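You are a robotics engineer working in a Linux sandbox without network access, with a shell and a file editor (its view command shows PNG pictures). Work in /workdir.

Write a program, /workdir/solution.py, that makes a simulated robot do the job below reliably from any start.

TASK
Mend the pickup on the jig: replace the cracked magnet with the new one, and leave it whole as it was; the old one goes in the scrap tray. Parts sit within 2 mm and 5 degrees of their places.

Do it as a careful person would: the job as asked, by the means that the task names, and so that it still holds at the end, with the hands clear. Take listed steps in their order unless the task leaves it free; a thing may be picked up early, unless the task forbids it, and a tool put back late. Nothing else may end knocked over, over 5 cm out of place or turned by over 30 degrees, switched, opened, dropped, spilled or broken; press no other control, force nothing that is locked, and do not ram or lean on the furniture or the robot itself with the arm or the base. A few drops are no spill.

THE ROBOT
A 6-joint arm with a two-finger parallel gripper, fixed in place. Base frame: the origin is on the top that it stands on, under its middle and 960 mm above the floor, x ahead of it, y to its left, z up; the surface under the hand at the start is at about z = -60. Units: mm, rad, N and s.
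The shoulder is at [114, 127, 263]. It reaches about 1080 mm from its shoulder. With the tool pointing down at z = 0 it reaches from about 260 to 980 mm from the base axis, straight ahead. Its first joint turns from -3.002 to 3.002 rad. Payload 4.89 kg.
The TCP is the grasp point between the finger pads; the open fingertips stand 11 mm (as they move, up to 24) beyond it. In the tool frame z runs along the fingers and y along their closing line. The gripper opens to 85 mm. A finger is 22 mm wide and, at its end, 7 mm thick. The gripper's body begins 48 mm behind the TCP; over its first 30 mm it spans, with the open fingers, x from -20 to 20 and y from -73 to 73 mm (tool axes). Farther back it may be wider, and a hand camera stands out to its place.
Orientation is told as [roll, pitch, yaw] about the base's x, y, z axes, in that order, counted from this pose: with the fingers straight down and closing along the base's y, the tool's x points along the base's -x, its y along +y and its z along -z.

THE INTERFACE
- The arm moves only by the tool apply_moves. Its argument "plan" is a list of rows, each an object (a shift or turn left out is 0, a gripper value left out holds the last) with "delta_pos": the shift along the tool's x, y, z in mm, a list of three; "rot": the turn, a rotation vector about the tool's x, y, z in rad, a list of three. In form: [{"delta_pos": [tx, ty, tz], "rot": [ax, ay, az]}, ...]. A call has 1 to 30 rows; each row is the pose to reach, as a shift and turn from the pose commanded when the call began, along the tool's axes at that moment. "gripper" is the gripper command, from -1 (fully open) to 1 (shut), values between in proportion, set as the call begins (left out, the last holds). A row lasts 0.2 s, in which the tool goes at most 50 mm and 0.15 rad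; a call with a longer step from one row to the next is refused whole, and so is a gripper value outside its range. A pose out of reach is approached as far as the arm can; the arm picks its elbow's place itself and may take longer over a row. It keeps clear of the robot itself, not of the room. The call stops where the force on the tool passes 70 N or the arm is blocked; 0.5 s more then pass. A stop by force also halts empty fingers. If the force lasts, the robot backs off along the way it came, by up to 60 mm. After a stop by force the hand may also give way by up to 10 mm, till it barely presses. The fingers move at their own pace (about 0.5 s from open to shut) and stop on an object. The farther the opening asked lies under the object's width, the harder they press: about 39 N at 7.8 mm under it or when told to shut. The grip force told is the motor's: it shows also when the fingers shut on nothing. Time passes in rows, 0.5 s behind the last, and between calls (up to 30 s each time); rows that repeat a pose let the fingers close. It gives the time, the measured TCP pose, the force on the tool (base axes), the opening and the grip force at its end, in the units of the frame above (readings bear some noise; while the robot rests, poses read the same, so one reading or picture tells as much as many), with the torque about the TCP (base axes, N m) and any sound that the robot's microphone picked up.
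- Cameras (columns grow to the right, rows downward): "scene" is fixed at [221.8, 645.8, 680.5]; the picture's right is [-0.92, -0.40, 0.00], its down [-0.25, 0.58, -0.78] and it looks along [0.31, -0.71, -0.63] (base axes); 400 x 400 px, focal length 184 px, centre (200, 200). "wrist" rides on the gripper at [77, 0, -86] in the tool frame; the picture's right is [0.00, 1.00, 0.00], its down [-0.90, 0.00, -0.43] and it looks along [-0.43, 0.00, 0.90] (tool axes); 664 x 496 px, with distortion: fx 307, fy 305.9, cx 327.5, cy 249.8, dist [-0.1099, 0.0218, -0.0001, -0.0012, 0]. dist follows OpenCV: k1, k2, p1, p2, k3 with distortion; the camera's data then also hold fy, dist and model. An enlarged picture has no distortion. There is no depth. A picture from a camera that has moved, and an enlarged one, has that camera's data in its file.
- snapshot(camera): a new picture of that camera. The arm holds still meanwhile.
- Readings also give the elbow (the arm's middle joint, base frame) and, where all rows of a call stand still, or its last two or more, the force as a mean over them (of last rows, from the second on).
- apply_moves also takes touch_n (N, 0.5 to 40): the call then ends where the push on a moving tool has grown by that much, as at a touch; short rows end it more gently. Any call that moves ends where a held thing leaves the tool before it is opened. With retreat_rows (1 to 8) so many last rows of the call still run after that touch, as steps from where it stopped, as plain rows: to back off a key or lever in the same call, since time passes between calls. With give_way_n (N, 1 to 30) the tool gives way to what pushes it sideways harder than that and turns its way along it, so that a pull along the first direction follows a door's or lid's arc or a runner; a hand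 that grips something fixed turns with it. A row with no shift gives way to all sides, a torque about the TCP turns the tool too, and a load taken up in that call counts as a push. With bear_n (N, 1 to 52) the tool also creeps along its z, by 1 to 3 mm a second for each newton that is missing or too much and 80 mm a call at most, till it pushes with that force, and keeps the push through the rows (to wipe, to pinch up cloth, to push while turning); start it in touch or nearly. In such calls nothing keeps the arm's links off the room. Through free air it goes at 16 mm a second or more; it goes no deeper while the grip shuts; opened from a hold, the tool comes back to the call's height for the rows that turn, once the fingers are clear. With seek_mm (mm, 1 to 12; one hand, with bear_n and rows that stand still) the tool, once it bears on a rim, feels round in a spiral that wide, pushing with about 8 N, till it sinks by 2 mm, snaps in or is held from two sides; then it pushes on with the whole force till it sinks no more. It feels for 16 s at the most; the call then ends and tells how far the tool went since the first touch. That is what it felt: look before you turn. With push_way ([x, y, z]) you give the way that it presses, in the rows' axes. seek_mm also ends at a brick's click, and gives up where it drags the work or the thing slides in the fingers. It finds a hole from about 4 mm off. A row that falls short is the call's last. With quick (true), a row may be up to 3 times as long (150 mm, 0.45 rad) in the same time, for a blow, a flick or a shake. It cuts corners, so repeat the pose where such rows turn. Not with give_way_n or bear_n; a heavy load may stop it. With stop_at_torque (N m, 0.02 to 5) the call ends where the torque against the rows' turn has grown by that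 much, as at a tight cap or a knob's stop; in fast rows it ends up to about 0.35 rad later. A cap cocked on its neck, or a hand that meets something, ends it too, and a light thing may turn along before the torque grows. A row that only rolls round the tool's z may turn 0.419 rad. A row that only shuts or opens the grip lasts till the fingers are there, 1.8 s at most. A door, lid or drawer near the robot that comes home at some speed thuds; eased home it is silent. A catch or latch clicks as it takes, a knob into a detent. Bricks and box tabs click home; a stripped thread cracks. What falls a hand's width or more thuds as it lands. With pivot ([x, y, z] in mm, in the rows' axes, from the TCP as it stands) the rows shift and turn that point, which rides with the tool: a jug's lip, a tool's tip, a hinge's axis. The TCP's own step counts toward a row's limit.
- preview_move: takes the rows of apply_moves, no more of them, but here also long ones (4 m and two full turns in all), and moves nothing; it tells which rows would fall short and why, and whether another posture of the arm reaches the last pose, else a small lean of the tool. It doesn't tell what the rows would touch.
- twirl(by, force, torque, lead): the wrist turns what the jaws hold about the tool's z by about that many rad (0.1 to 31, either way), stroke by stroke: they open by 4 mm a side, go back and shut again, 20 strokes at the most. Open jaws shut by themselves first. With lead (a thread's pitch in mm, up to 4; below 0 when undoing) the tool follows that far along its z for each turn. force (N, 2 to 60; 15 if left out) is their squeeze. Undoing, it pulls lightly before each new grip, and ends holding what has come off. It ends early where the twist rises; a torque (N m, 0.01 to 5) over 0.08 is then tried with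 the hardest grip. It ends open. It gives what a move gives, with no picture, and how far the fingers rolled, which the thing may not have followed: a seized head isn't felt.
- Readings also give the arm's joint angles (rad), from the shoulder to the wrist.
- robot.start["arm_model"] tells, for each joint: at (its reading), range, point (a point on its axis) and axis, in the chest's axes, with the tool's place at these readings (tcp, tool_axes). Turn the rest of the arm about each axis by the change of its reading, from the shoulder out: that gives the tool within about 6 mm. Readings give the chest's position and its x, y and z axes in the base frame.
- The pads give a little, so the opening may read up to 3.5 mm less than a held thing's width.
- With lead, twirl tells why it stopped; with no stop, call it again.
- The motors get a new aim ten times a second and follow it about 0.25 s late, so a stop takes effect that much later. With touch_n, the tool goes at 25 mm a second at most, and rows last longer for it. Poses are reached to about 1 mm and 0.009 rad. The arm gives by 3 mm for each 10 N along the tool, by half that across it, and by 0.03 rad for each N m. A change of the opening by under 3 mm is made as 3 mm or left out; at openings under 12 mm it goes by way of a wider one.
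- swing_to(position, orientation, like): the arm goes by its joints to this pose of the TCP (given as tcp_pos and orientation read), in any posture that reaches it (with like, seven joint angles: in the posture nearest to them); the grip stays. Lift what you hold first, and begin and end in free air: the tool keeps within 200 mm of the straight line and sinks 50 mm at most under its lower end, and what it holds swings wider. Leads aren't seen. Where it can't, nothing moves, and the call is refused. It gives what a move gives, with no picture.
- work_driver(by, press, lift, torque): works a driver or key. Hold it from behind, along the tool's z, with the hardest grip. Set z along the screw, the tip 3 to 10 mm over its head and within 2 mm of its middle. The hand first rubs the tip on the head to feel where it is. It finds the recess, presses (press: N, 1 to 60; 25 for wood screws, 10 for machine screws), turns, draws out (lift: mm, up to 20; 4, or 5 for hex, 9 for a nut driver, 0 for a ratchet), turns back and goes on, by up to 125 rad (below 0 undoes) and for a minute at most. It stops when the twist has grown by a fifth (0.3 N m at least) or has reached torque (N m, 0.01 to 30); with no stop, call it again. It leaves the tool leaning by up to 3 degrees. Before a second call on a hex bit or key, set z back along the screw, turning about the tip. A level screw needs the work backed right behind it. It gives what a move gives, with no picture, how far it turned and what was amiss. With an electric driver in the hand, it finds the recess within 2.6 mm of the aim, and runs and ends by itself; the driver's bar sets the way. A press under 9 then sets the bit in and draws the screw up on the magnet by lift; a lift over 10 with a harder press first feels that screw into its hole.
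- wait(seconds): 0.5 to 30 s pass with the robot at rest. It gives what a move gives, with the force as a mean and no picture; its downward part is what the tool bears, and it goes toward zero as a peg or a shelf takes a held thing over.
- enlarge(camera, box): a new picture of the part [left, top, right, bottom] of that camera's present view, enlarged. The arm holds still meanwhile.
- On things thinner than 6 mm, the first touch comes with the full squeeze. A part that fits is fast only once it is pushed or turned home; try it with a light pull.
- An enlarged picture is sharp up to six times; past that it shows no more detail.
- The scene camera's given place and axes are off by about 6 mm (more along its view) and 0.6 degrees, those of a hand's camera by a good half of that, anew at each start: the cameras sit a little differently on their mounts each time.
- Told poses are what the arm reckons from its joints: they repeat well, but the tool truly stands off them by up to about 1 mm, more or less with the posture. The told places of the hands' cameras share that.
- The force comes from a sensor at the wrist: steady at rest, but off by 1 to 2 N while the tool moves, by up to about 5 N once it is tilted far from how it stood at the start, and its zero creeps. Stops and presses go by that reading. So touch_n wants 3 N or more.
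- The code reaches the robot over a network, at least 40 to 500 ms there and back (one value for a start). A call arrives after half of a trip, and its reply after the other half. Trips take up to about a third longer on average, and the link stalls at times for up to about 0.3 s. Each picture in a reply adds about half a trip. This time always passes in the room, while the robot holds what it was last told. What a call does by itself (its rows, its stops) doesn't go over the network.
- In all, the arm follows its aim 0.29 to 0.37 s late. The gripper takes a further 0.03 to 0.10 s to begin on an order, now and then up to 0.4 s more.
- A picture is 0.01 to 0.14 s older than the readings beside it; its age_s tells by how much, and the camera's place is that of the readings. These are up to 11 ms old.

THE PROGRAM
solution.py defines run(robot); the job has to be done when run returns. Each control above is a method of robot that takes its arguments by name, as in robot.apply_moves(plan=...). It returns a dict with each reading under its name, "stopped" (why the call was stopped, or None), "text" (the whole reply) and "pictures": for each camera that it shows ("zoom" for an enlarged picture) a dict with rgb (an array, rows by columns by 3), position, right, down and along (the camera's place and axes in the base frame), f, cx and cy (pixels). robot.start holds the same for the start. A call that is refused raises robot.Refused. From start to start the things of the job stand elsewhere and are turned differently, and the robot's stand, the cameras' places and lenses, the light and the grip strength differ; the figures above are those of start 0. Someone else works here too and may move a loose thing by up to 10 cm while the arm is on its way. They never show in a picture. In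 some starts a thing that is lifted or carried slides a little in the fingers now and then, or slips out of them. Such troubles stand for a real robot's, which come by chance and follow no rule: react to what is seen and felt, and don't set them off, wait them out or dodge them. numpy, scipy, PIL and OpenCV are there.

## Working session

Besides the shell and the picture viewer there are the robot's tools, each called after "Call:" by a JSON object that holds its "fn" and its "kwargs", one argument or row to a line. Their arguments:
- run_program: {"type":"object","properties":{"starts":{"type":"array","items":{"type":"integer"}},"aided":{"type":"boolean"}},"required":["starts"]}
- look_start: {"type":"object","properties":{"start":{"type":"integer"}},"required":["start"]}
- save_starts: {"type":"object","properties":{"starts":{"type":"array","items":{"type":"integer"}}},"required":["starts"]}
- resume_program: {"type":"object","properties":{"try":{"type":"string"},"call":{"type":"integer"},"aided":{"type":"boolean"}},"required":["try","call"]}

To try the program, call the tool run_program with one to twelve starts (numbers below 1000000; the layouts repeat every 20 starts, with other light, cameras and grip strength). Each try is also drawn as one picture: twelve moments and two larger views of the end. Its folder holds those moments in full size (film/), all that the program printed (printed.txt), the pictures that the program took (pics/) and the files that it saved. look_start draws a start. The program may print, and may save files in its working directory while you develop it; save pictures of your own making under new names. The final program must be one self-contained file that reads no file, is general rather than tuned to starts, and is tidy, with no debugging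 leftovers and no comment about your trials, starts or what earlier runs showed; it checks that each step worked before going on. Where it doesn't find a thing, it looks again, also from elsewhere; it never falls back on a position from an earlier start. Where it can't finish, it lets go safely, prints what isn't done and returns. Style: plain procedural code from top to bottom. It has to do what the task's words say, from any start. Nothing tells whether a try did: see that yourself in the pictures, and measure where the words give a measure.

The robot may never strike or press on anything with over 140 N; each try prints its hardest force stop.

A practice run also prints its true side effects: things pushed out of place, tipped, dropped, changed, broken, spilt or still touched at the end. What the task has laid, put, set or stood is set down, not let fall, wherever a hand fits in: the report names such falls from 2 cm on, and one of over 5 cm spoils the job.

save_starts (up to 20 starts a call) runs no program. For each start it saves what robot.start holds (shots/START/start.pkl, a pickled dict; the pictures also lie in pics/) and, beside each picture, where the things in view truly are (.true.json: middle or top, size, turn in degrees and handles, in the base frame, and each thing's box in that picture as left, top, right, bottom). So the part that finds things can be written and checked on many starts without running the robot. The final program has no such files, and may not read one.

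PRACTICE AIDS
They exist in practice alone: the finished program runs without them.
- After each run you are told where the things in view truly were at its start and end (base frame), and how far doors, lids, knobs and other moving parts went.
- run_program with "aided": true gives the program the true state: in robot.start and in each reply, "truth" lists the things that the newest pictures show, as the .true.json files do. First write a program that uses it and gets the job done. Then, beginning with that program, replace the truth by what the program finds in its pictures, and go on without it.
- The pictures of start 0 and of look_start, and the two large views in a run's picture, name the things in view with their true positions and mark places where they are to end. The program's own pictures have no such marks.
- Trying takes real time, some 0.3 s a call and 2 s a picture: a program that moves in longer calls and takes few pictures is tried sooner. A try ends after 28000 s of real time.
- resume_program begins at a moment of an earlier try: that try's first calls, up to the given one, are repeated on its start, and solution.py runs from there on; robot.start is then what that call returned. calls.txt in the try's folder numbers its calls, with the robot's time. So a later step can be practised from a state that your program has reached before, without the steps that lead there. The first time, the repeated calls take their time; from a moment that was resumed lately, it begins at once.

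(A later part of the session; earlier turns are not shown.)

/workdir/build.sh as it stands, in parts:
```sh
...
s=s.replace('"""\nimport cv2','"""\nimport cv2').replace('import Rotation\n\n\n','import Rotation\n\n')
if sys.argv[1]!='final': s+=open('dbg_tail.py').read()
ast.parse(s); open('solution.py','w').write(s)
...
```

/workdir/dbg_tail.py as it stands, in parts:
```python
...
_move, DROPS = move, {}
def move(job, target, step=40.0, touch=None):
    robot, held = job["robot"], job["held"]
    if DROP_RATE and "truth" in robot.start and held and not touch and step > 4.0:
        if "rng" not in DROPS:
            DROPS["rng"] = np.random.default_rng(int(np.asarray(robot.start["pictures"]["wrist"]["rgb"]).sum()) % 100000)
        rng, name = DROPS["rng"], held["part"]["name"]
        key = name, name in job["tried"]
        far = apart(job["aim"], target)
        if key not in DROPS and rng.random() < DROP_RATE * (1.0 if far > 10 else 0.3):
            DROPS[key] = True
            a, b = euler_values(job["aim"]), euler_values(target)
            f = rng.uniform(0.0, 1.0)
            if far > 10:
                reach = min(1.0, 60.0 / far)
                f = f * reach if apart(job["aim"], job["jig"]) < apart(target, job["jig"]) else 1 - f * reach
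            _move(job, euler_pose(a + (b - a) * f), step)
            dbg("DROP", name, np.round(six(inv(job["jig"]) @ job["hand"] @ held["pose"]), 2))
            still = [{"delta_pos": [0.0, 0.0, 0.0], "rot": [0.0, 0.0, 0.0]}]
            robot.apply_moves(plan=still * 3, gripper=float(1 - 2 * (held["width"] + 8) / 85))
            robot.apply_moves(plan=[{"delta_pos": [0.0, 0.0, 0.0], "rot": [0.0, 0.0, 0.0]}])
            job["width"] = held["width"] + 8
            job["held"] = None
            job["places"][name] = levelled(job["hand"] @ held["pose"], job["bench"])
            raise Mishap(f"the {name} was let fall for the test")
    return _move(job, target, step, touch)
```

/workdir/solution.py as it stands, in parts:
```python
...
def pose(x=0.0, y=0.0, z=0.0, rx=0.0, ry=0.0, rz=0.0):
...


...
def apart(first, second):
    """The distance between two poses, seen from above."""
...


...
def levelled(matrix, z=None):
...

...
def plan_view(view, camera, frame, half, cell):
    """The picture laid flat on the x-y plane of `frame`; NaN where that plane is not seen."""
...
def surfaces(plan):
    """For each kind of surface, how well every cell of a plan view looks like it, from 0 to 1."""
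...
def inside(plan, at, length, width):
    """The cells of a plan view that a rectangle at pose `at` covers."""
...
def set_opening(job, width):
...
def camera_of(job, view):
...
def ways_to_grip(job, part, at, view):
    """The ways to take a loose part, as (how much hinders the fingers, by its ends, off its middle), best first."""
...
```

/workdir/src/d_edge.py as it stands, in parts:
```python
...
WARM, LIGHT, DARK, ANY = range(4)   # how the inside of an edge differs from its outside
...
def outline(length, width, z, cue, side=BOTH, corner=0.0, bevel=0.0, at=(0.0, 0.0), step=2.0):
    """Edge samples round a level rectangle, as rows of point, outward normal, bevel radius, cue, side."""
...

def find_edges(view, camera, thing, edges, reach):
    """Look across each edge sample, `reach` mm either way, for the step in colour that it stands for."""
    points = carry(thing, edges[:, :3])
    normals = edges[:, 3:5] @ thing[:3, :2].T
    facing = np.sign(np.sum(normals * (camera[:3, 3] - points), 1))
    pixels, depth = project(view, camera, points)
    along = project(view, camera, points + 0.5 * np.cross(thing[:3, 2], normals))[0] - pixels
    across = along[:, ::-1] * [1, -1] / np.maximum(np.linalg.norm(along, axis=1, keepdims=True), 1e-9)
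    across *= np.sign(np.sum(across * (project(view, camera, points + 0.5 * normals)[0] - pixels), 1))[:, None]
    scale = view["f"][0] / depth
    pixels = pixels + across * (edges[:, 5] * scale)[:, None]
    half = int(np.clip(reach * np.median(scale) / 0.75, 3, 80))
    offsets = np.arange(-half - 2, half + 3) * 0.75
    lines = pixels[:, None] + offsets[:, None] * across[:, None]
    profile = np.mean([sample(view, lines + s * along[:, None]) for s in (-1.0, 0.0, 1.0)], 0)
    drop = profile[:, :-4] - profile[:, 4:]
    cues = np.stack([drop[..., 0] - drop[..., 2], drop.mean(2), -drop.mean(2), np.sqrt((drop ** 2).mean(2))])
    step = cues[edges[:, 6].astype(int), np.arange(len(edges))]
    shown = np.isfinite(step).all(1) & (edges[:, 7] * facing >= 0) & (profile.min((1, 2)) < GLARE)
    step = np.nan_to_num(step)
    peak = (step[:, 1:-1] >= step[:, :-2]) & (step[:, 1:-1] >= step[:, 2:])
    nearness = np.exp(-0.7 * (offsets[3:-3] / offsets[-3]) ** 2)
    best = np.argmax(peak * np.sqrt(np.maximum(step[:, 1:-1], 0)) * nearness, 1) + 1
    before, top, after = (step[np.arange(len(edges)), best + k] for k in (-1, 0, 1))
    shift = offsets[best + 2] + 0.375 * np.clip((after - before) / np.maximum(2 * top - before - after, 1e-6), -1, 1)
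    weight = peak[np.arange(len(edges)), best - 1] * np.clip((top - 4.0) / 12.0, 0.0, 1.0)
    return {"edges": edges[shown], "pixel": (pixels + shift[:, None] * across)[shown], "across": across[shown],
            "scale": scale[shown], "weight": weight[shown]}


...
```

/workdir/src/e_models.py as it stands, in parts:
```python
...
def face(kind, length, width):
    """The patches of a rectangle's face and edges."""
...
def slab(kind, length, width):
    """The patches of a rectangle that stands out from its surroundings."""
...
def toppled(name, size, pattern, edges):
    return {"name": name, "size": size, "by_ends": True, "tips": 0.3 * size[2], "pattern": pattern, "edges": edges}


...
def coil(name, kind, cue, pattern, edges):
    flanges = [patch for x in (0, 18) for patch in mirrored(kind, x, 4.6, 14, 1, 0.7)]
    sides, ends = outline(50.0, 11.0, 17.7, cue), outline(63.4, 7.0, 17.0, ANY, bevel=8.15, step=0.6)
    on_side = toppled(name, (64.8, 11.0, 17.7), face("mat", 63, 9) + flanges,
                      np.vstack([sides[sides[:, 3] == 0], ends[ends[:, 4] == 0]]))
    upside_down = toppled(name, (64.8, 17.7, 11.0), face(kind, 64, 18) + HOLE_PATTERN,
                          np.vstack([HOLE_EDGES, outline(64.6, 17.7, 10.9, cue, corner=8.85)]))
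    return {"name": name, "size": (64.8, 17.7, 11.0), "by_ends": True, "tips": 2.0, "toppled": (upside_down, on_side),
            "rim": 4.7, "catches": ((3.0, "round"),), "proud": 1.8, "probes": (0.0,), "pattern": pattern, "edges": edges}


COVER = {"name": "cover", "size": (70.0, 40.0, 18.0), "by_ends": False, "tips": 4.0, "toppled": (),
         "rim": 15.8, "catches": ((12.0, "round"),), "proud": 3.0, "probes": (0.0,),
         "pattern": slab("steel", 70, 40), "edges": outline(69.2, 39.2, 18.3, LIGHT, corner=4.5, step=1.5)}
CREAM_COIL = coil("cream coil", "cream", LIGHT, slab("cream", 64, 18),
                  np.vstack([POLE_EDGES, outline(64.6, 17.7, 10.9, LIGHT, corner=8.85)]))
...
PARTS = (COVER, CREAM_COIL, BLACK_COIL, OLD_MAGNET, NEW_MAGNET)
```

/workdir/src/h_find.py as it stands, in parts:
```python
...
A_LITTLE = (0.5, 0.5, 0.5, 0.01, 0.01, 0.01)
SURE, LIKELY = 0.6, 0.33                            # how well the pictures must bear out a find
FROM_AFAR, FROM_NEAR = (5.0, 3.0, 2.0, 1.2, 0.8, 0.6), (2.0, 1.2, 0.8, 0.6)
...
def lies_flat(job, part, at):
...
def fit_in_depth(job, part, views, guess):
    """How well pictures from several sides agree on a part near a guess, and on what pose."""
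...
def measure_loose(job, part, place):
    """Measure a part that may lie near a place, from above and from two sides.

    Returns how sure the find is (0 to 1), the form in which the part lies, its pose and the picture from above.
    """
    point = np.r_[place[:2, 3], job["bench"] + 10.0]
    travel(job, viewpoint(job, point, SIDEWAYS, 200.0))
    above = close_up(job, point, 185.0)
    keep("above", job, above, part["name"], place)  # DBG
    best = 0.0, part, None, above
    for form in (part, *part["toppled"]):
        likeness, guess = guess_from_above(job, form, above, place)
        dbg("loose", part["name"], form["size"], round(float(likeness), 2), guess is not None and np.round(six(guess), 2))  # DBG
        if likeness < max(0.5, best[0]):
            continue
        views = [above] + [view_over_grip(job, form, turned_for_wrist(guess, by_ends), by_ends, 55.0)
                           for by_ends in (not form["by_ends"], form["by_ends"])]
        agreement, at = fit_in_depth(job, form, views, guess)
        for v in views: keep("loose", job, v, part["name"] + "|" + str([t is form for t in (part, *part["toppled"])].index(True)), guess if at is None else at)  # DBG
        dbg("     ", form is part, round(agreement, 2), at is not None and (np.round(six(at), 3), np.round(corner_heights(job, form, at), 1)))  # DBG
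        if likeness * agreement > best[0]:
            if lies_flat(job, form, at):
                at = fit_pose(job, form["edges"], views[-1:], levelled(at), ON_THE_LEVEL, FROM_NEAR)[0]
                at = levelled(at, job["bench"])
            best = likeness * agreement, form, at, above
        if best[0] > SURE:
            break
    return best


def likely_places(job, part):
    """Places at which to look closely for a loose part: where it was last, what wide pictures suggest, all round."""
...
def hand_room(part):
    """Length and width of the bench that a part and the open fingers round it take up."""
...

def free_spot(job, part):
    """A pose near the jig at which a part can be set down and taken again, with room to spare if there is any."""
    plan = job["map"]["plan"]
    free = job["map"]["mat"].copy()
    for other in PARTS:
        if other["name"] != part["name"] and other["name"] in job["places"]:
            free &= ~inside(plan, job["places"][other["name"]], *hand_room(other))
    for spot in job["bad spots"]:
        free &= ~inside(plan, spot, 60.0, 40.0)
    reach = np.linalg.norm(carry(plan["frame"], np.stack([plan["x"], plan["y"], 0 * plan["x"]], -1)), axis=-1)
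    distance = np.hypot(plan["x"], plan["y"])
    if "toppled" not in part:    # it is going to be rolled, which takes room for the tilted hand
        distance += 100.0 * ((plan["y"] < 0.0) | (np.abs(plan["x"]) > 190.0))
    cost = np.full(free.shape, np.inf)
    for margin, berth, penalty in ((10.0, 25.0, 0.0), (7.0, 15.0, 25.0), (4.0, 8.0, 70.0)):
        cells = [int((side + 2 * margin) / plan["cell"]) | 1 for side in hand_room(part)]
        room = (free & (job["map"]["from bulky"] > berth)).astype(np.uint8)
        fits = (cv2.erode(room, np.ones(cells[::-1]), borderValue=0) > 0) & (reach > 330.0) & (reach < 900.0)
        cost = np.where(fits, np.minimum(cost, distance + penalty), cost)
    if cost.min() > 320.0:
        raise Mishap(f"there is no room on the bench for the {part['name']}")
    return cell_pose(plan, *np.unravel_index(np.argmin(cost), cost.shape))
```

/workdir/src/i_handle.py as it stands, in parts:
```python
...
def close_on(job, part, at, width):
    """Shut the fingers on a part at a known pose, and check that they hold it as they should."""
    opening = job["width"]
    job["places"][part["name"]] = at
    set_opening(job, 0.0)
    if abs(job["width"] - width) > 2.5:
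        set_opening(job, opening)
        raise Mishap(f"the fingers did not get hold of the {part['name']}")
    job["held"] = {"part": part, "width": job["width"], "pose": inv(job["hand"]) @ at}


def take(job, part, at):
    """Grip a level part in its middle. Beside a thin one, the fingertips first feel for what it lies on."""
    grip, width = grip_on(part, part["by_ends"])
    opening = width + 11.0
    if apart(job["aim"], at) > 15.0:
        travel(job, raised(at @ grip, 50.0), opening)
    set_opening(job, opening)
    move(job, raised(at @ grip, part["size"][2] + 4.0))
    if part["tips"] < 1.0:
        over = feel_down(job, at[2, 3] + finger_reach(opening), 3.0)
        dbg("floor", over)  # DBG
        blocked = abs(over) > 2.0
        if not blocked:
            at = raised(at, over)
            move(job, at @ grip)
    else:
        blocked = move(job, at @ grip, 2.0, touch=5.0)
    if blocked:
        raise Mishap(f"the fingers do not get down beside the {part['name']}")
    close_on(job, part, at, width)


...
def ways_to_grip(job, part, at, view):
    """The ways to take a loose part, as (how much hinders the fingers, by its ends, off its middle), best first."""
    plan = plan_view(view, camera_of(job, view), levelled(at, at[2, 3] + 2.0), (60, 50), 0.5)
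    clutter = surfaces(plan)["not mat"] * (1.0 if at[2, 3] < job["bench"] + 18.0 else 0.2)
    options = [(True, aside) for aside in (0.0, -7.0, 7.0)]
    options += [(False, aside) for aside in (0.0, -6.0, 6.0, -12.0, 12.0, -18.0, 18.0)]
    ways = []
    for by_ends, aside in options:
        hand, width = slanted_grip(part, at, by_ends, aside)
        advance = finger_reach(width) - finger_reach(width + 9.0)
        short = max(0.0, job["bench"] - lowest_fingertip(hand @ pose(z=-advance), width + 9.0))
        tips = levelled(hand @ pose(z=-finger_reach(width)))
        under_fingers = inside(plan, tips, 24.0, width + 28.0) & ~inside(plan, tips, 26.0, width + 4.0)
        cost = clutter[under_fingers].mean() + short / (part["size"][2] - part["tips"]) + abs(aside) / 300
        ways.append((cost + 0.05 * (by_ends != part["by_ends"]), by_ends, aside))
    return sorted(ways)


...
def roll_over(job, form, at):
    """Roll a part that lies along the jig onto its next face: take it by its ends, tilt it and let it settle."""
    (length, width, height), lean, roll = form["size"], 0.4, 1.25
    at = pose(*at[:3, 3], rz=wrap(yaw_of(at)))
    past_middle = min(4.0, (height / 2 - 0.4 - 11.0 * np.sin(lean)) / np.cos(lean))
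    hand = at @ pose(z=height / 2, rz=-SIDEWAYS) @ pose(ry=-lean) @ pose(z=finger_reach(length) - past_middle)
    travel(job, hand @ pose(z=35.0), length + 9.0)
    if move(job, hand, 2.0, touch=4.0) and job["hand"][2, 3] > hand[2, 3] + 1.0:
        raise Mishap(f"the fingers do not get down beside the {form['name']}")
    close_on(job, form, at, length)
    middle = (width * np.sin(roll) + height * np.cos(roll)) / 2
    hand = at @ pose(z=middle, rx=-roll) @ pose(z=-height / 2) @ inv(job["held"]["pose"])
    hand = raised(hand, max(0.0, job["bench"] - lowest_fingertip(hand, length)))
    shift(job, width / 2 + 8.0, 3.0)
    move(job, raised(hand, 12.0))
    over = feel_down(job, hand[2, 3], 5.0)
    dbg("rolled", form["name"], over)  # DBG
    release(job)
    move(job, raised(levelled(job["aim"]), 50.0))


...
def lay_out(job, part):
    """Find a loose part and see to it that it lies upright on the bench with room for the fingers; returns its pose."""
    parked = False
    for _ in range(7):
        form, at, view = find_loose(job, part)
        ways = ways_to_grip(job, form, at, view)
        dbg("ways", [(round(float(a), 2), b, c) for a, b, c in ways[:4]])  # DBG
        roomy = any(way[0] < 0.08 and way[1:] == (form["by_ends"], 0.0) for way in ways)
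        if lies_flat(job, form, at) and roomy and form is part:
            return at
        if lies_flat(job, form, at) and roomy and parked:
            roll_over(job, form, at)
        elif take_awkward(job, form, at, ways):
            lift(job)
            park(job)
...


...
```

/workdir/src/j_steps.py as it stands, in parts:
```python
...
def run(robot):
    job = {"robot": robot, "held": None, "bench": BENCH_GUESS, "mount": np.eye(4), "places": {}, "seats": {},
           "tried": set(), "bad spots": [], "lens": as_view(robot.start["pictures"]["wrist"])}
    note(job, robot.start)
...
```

View /workdir/m.png

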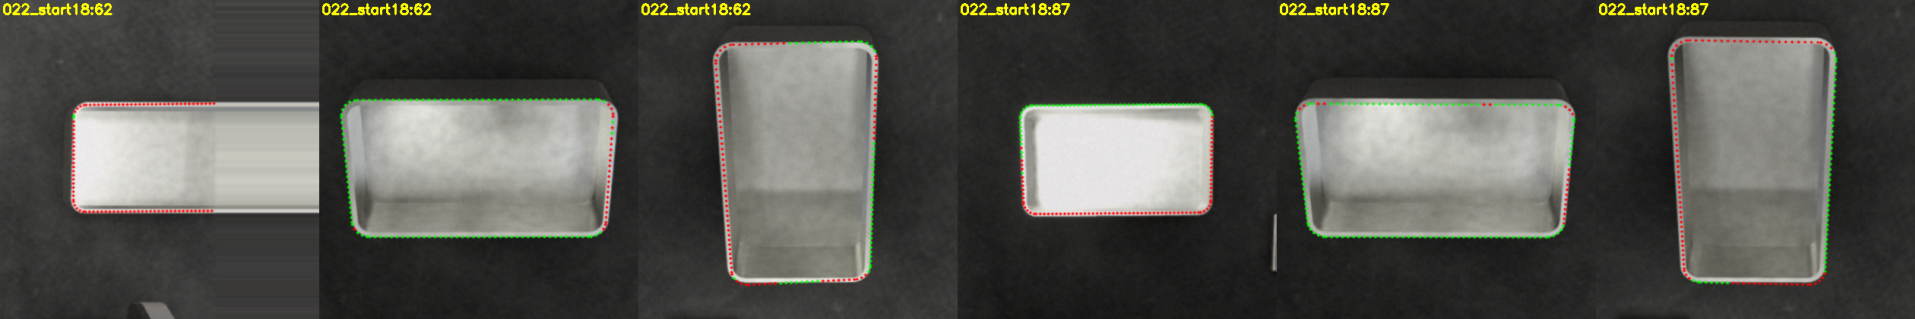

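```bash
cd /workdir && python3 - <<'P'
def sub(f,a,b):
    s=open(f).read(); assert s.count(a)==1,(f,a,s.count(a)); open(f,'w').write(s.replace(a,b))
f='src/e_models.py'
sub(f,'''    sides, ends = outline(50.0, 11.0, 17.7, cue), outline(63.4, 7.0, 17.0, ANY, bevel=8.15, step=0.6)
    on_side = toppled(name, (64.8, 11.0, 17.7), face("mat", 63, 9) + flanges,
                      np.vstack([sides[sides[:, 3] == 0], ends[ends[:, 4] == 0]]))
''','''    on_side = toppled(name, (64.8, 11.0, 17.7), face("mat", 63, 9) + flanges, humped(63.4, 11.0, 17.7, cue, 8.5))
''')
sub(f,'''"tips": 0.3 * size[2]''','''"tips": 0.2 * size[2]''')
sub(f,'''COVER = {"name": "cover", "size": (70.0, 40.0, 18.0), "by_ends": False, "tips": 4.0, "toppled": (),
         "rim": 15.8, "catches": ((12.0, "round"),), "proud": 3.0, "probes": (0.0,),
         "pattern": slab("steel", 70, 40), "edges": outline(69.2, 39.2, 18.3, LIGHT, corner=4.5, step=1.5)}
''','''def cover(name):
    on_side = toppled(name, (70.0, 18.0, 40.0), slab("steel", 69, 18), humped(70.0, 17.8, 40.0, LIGHT, 4.5))
    upside_down = toppled(name, (70.0, 40.0, 18.0), slab("steel", 70, 40),
                          outline(RIM[0], RIM[1], 18.0, LIGHT, corner=4.7, step=1.5))
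    return {"name": name, "size": (70.0, 40.0, 18.0), "by_ends": False, "tips": 4.0, "toppled": (upside_down, on_side),
            "rim": 15.8, "catches": ((12.0, "round"),), "proud": 3.0, "probes": (0.0,),
            "pattern": slab("steel", 70, 40), "edges": outline(69.2, 39.2, 18.3, LIGHT, corner=4.5, step=1.5)}


RIM = (70.2, 40.2)
COVER = cover("cover")
''')
sub('src/d_edge.py','''def find_edges(''','''def humped(length, width, z, cue, radius):
    """Edge samples of a bar whose top curves down at both ends."""
    sides = outline(length - 2 * radius + 3.0, width, z, cue)
    ends = outline(length, width - 4.0, z, ANY, bevel=radius, step=width / 16)
    return np.vstack([sides[sides[:, 3] == 0], ends[ends[:, 4] == 0]])


def find_edges(''')
sub('src/h_find.py','''        if best[0] > SURE:
            break
    return best


def likely''','''        if best[0] > 0.8:
            break
    return best


def likely''')
f='src/i_handle.py'
sub(f,'''    set_opening(job, 0.0)
    if abs(job["width"] - width) > 2.5:''','''    set_opening(job, max(0.0, width - 12.0))    # no farther: empty fingers would reach down into the bench
    if abs(job["width"] - width) > 2.5:''')
sub(f,'''    (length, width, height), lean, roll = form["size"], 0.4, 1.25
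''','''    length, width, height = form["size"]
    lean, roll = 0.4, max(1.25, np.arctan2(width, height) + 0.3)
''')
sub(f,'''    plan = plan_view(view, camera_of(job, view), levelled(at, at[2, 3] + 2.0), (60, 50), 0.5)
    clutter = surfaces(plan)["not mat"] * (1.0 if at[2, 3] < job["bench"] + 18.0 else 0.2)
''','''    camera, (length, breadth, height) = camera_of(job, view), part["size"]
    plan = plan_view(view, camera, levelled(at, at[2, 3] + 2.0), (60, 50), 0.5)
    clutter = surfaces(plan)["not mat"]
    for other, place in others_on_bench(job, part):
        clutter[inside(plan, place, *other["size"][:2])] = 1.0
    parallax = pose(*(at - camera)[:2, 3] * height / (camera[2, 3] - at[2, 3] - height))
    for seen in (at, parallax @ at):
        clutter[inside(plan, seen, length + 4.0, breadth + 4.0)] = 0.0
    clutter *= 1.0 if at[2, 3] < job["bench"] + 18.0 else 0.2
''')
sub(f,'''        under_fingers = inside(plan, tips, 24.0, width + 28.0) & ~inside(plan, tips, 26.0, width + 4.0)
        cost = clutter[under_fingers].mean() + short / (part["size"][2] - part["tips"]) + abs(aside) / 300
''','''        in_the_way = clutter[inside(plan, tips, 26.0, width + 28.0)].sum() * plan["cell"] ** 2 / 600.0
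        cost = in_the_way + short / (height - part["tips"]) + abs(aside) / 300
''')
sub(f,'''    for other in PARTS:
        last = job["places"].get(other["name"])
        if other is not part and last is not None and last[2, 3] < job["bench"] + 18.0 and apart(last, at) < 70.0:
''','''    for other, place in others_on_bench(job, part):
        if apart(place, at) < 70.0:
''')
sub(f,'''        roomy = any(way[0] < 0.08 and way[1:] == (form["by_ends"], 0.0) for way in ways)
''','''        limit = 0.08 if parked else 0.03 * (part["name"] not in job["hindered"])
        roomy = any(way[0] < limit and way[1:] == (form["by_ends"], 0.0) for way in ways)
''')
sub(f,'''    if blocked:
''','''    if blocked:
        job["hindered"].add(part["name"])
''')
sub('src/j_steps.py','''"tried": set(), "bad spots"''','''"tried": set(), "hindered": set(), "bad spots"''')
f='src/h_find.py'
sub(f,'''    for other in PARTS:
        if other["name"] != part["name"] and other["name"] in job["places"]:
            free &= ~inside(plan, job["places"][other["name"]], *hand_room(other))
''','''    for other, place in others_on_bench(job, part):
        free &= ~inside(plan, place, *hand_room(other))
''')
sub(f,'''def free_spot(''','''def others_on_bench(job, part):
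    """The other parts that were last known to lie on the bench, with their places."""
    places = [(other, job["places"].get(other["name"])) for other in PARTS if other["name"] != part["name"]]
    return [(other, place) for other, place in places if place is not None and place[2, 3] < job["bench"] + 18.0]


def free_spot(''')
P
./build.sh; cat > t5.py <<'P'
import sys,glob,pickle,re,numpy as np,multiprocessing as mp,cv2
cv2.setNumThreads(1)
import solution as S
def load(f):
    k=pickle.load(open(f,'rb')); k['view']['rgb']=k['view']['rgb'].astype(np.float32); return k
for d,n in (('022_start18',87),('022_start18',69),('021_start14',60),('021_start14',68)):
    ks=[load(glob.glob(f'runs/{d}/k{int(n)+j:03d}_*.pkl')[0]) for j in range(3)]; k=ks[0]; job={'mount':k['mount'],'bench':k['bench']}
    out=[]
    for e in (-0.6,-0.3,0,0.3,0.6):
        form=dict(S.COVER,edges=S.outline(70+e,40+e,18,S.LIGHT,corner=4.7,step=1.5))
        a,at=S.fit_in_depth(job,form,[q['view'] for q in ks],k['guess']); out.append((e,round(float(a),2),round(float(at[2,3]-k['bench']),1)))
    print(d,n,out)
P
OMP_NUM_THREADS=1 python3 t5.py; OMP_NUM_THREADS=1 python3 t4.py '' runs/021_start14 | cut -c1-200
```

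```text
022_start18 87 [(-0.6, 0.64, 1.9), (-0.3, 0.68, 1.6), (0, 0.85, 0.3), (0.3, 1.0, 0.3), (0.6, 1.0, -0.3)]
022_start18 69 [(-0.6, 0.71, 0.9), (-0.3, 0.74, 0.7), (0, 0.89, 0.3), (0.3, 1.0, 0.1), (0.6, 1.0, -0.1)]
021_start14 60 [(-0.6, 0.76, 1.5), (-0.3, 0.8, 1.2), (0, 0.65, 0.2), (0.3, 1.0, 0.8), (0.6, 0.93, 0.7)]
021_start14 68 [(-0.6, 1.0, -0.3), (-0.3, 0.96, -0.5), (0, 0.77, -0.6), (0.3, 0.59, -1.0), (0.6, 0.56, -1.2)]
021_start14/k018 black coil|1|side  | 0.00 | 0.25 | 0.87 ag 0.87 d=0.7 h=[ 0  0  0 -1] 5s
021_start14/k022 black coil|2|flat  | 0.00 | 0.98 ag 0.99 d=0.9 h=[0 0 0 0] | 0.28 4s
021_start14/k026 black coil|3|side  | 0.00 | 0.27 | 0.86 ag 0.79 d=1.4 h=[0 0 0 0] 6s
021_start14/k030 black coil|4|flat  | 0.86 ag 1.00 d=0.7 h=[0 0 0 0] | 0.53 ag 0.50 d=0.7 h=[-1 -1 -1 -1] | 0.30 6s
021_start14/k039 cream coil|1|side  | 0.00 | 0.00 | 0.73 ag 0.90 d=0.5 h=[ 0 -1  0 -1] 4s
021_start14/k043 cream coil|2|flat  | 0.76 ag 0.49 d=0.9 h=[0 0 0 1] | 0.99 ag 1.00 d=0.9 h=[0 0 0 0] | 0.00 7s
021_start14/k047 cream coil|3|side  | 0.16 | 0.00 | 0.89 ag 0.91 d=0.7 h=[-1 -1 -1 -1] 5s
021_start14/k051 cream coil|4|flat  | 0.87 ag 0.90 d=0.5 h=[0 0 0 0] | 0.00 | 0.00 4s
021_start14/k060 cover|1|flat       | 0.80 ag 0.71 d=0.8 h=[0 1 1 2] | 0.80 ag 1.00 d=0.7 h=[1 1 1 1] | 0.40 ag 0.13 d=20.7 h=[23 23 18 17] 6s
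021_start14/k064 cover|2|side       | 0.52 ag 0.41 d=2.5 h=[24  7 23  6] | 0.51 ag 0.18 d=4.4 h=[18  8 17  7] | 1.00 ag 0.84 d=2.1 h=[-1  0  0  1] 5s
021_start14/k068 cover|3|flat       | 1.00 ag 1.00 d=0.2 h=[-1 -1  0 -1] | 0.93 ag 0.69 d=0.3 h=[-1  0 -2 -1] | 0.34 ag 0.14 d=15.7 h=[19 19 17 17] 5s
021_start14/k072 cover|4|flat       | 0.00 | 0.00 | 0.00 3s
021_start14/k081 new magnet|1|side  | 0.68 ag 0.64 d=50.7 h=[21 16 21 16] | 1.00 ag 0.68 d=4.4 h=[ 1 -1  1  0] 4s
021_start14/k085 new magnet|2|flat  | 1.00 ag 0.71 d=0.2 h=[0 0 0 0] | 0.75 ag 0.25 d=44.6 h=[29 26 29 26] 5s
```

```bash
cd /workdir && python3 - <<'P'
import re,glob,collections
for d in sorted(glob.glob('runs/022_*')):
    L=[l for l in open(d+'/log.txt') if not l.startswith('  move')]
    out=[]
    for i,l in enumerate(L):
        m=re.match(r'loose (.*) \((.*)\) ([\d.]+) ',l)
        if m and L[i+1].startswith('      '):
            a=float(L[i+1].split()[1]); s=a*float(m[3])
            p=re.findall(r'-?\d+\.\d*',L[i+1])[1:4]
            if 0.33<s<0.65 and not ('start18' in d and m[1]=='cover' and float(p[1])>235): out.append(f"{m[1][:7]}/{m[2].split(', ')[1]} {s:.2f} @{','.join(str(round(float(v))) for v in p)}")
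    print(d,[l for l in L if l.startswith('calib')][0].split('[')[2][:16],'; '.join(out[:30]))
P
```

```text
runs/022_start0 555.272 159.7    black c/17.7 0.42 @643,149,-60; black c/11.0 0.53 @449,223,-61; black c/11.0 0.57 @448,220,-59; cream c/17.7 0.65 @461,221,-60
runs/022_start13 656.095 109.859  cream c/11.0 0.59 @657,163,-59; cream c/11.0 0.39 @698,235,-59; cream c/11.0 0.60 @698,235,-60; black c/11.0 0.64 @657,201,-60; cracked/12.0 0.62 @587,116,-53; cracked/12.0 0.57 @513,45,-60; cracked/12.0 0.56 @513,45,-59; cracked/5.0 0.40 @650,89,-61; cracked/12.0 0.40 @513,45,-60; cracked/12.0 0.48 @513,45,-60
runs/022_start14 654.797  60.179  
runs/022_start18 654.653 210.07   
runs/022_start2 755.164 159.553  black c/11.0 0.57 @713,224,-61; black c/11.0 0.44 @710,226,-61; black c/11.0 0.55 @713,224,-60; black c/11.0 0.62 @648,218,-61; new mag/12.0 0.40 @794,88,-52; new mag/5.0 0.35 @757,132,-57; new mag/12.0 0.41 @793,88,-55; new mag/5.0 0.37 @760,133,-48; new mag/12.0 0.38 @793,89,-58; new mag/12.0 0.46 @758,124,-58; new mag/5.0 0.65 @757,132,-61; new mag/12.0 0.39 @794,89,-55; cream c/11.0 0.63 @755,164,-27; cream c/17.7 0.53 @756,155,-32; cream c/17.7 0.58 @757,156,-32; cream c/17.7 0.57 @756,156,-32; cream c/17.7 0.37 @757,157,-33; cream c/11.0 0.61 @669,225,-61; cracked/12.0 0.63 @576,53,-57
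runs/022_start3 555.507 110.399  black c/11.0 0.58 @556,151,-57; black c/11.0 0.50 @556,152,-59; black c/11.0 0.61 @556,198,-60; black c/11.0 0.37 @554,190,-47; black c/11.0 0.62 @556,192,-61; black c/11.0 0.62 @606,150,-60
```

```bash
cd /workdir && python3 - <<'P'
s=open('t5.py').read()
s=s.replace("for e in (-0.6,-0.3,0,0.3,0.6):","for e in (1.0,1.2,1.4,1.6,1.8):").replace("edges=S.outline(70+e,40+e,18,S.LIGHT,corner=4.7,step=1.5))","edges=np.vstack([S.outline(70.4,40.4,18,S.LIGHT,corner=4.7,step=1.5),S.outline(70.4-2*e,40.4-2*e,18,S.ANY,corner=4.7-e,step=3)]))")
open('t5.py','w').write(s)
P
OMP_NUM_THREADS=1 python3 t5.py
```

```text
022_start18 87 [(1.0, 0.67, 0.1), (1.2, 0.83, -0.0), (1.4, 0.97, -0.2), (1.6, 0.97, 0.2), (1.8, 0.88, 0.2)]
022_start18 69 [(1.0, 0.67, 0.0), (1.2, 0.78, -0.1), (1.4, 0.89, -0.1), (1.6, 0.89, 0.1), (1.8, 0.84, 0.1)]
021_start14 60 [(1.0, 0.67, 0.7), (1.2, 0.75, 0.4), (1.4, 0.93, 0.7), (1.6, 0.97, 0.8), (1.8, 0.83, 0.8)]
021_start14 68 [(1.0, 0.52, -1.0), (1.2, 0.52, -1.1), (1.4, 0.51, -1.1), (1.6, 0.49, -1.1), (1.8, 0.54, -1.5)]
```

```bash
cd /workdir && python3 - <<'P'
def sub(f,a,b):
    s=open(f).read(); assert s.count(a)==1,(f,a,s.count(a)); open(f,'w').write(s.replace(a,b))
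f='src/e_models.py'
sub(f,'''                          outline(RIM[0], RIM[1], 18.0, LIGHT, corner=4.7, step=1.5))
''','''                          np.vstack([outline(70.4, 40.4, 18.0, LIGHT, corner=4.7, step=1.5),
                                     outline(67.4, 37.4, 18.0, ANY, corner=3.2, step=3.0)]))
''')
sub(f,'RIM = (70.2, 40.2)\n','')
sub('src/h_find.py','SURE, LIKELY = 0.6, 0.33 ','SURE, LIKELY = 0.52, 0.33')
sub('dbg_tail.py','''    robot, held = job["robot"], job["held"]
''','''    robot, held = job["robot"], job["held"]
    DROPS["moves"] = DROPS.get("moves", 0) + 1
    if DROPS["moves"] > 850 and "truth" in robot.start:
        raise SystemExit("test cut off")
''')
P
./build.sh; grep -c '^  move' runs/022_*/log.txt; cat > t6.py <<'P'
import sys,glob,pickle,numpy as np,multiprocessing as mp,cv2
cv2.setNumThreads(1)
import solution as S
P={p['name']+'|'+str(i):f for p in S.PARTS for i,f in enumerate((p,)+p['toppled'])}; P.update({p['name']:p for p in S.PARTS})
def load(f):
    k=pickle.load(open(f,'rb')); k['view']['rgb']=k['view']['rgb'].astype(np.float32); return k
for d in sys.argv[1:]:
    fs=sorted(glob.glob(d+'/k???_loose.pkl')); o=[]
    for f in fs[:45:3]:
        k=load(f); form=P[k['name']]; job={'mount':k['mount'],'bench':k['bench'],'places':{}}
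        at=k['guess']
        if not S.lies_flat(job,form,at): continue
        w=S.ways_to_grip(job,form,S.levelled(at,k['bench']),k['view'])
        c=[a for a,b,c in w if (b,c)==(form['by_ends'],0.0)][0]
        o.append(f"{k['name'][:5]}{k['name'][-2:]} {c:.2f}")
    print(d[5:],'; '.join(o))
P
OMP_NUM_THREADS=1 python3 t6.py runs/019_start* runs/022_start{14,3,0,13,2}
```

```text
runs/022_start0/log.txt:391
runs/022_start13/log.txt:490
runs/022_start14/log.txt:229
runs/022_start18/log.txt:1900
runs/022_start2/log.txt:740
runs/022_start3/log.txt:526
019_start16 new met 0.00; new met 0.00; blackil 0.00; creamil 0.00; coverer 0.00
019_start17 new met 0.00; blackil 0.00; creamil 0.00; coverer 0.00
022_start14 new m|0 0.00; black|0 0.00; crack|0 0.00; new m|0 0.00; new m|0 0.07; new m|0 0.05; new m|0 0.04; new m|0 0.05; new m|0 0.04
022_start3 black|2 0.59; black|2 0.07; black|2 0.09; black|2 0.00; black|1 0.00; black|2 0.00; black|0 0.00; new m|0 0.00
022_start0 new m|0 0.00; crack|0 0.00; new m|0 0.00; new m|0 0.00; black|0 0.00; black|1 0.09; black|1 0.08; black|1 0.00; black|2 0.01; black|2 0.04; black|2 0.02; black|0 0.00
022_start13 new m|0 0.00; cream|1 0.00; cream|1 0.00; cream|2 0.00; cream|2 0.71; cream|2 0.61; cream|2 0.00; cream|0 0.00; black|1 0.09; black|1 0.00; black|2 0.00; black|0 0.00
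022_start2 black|2 0.05; black|2 0.07; black|2 0.03; black|2 0.01; black|0 0.00; crack|0 0.42; cover|0 0.37; crack|0 0.15; crack|0 0.00
```

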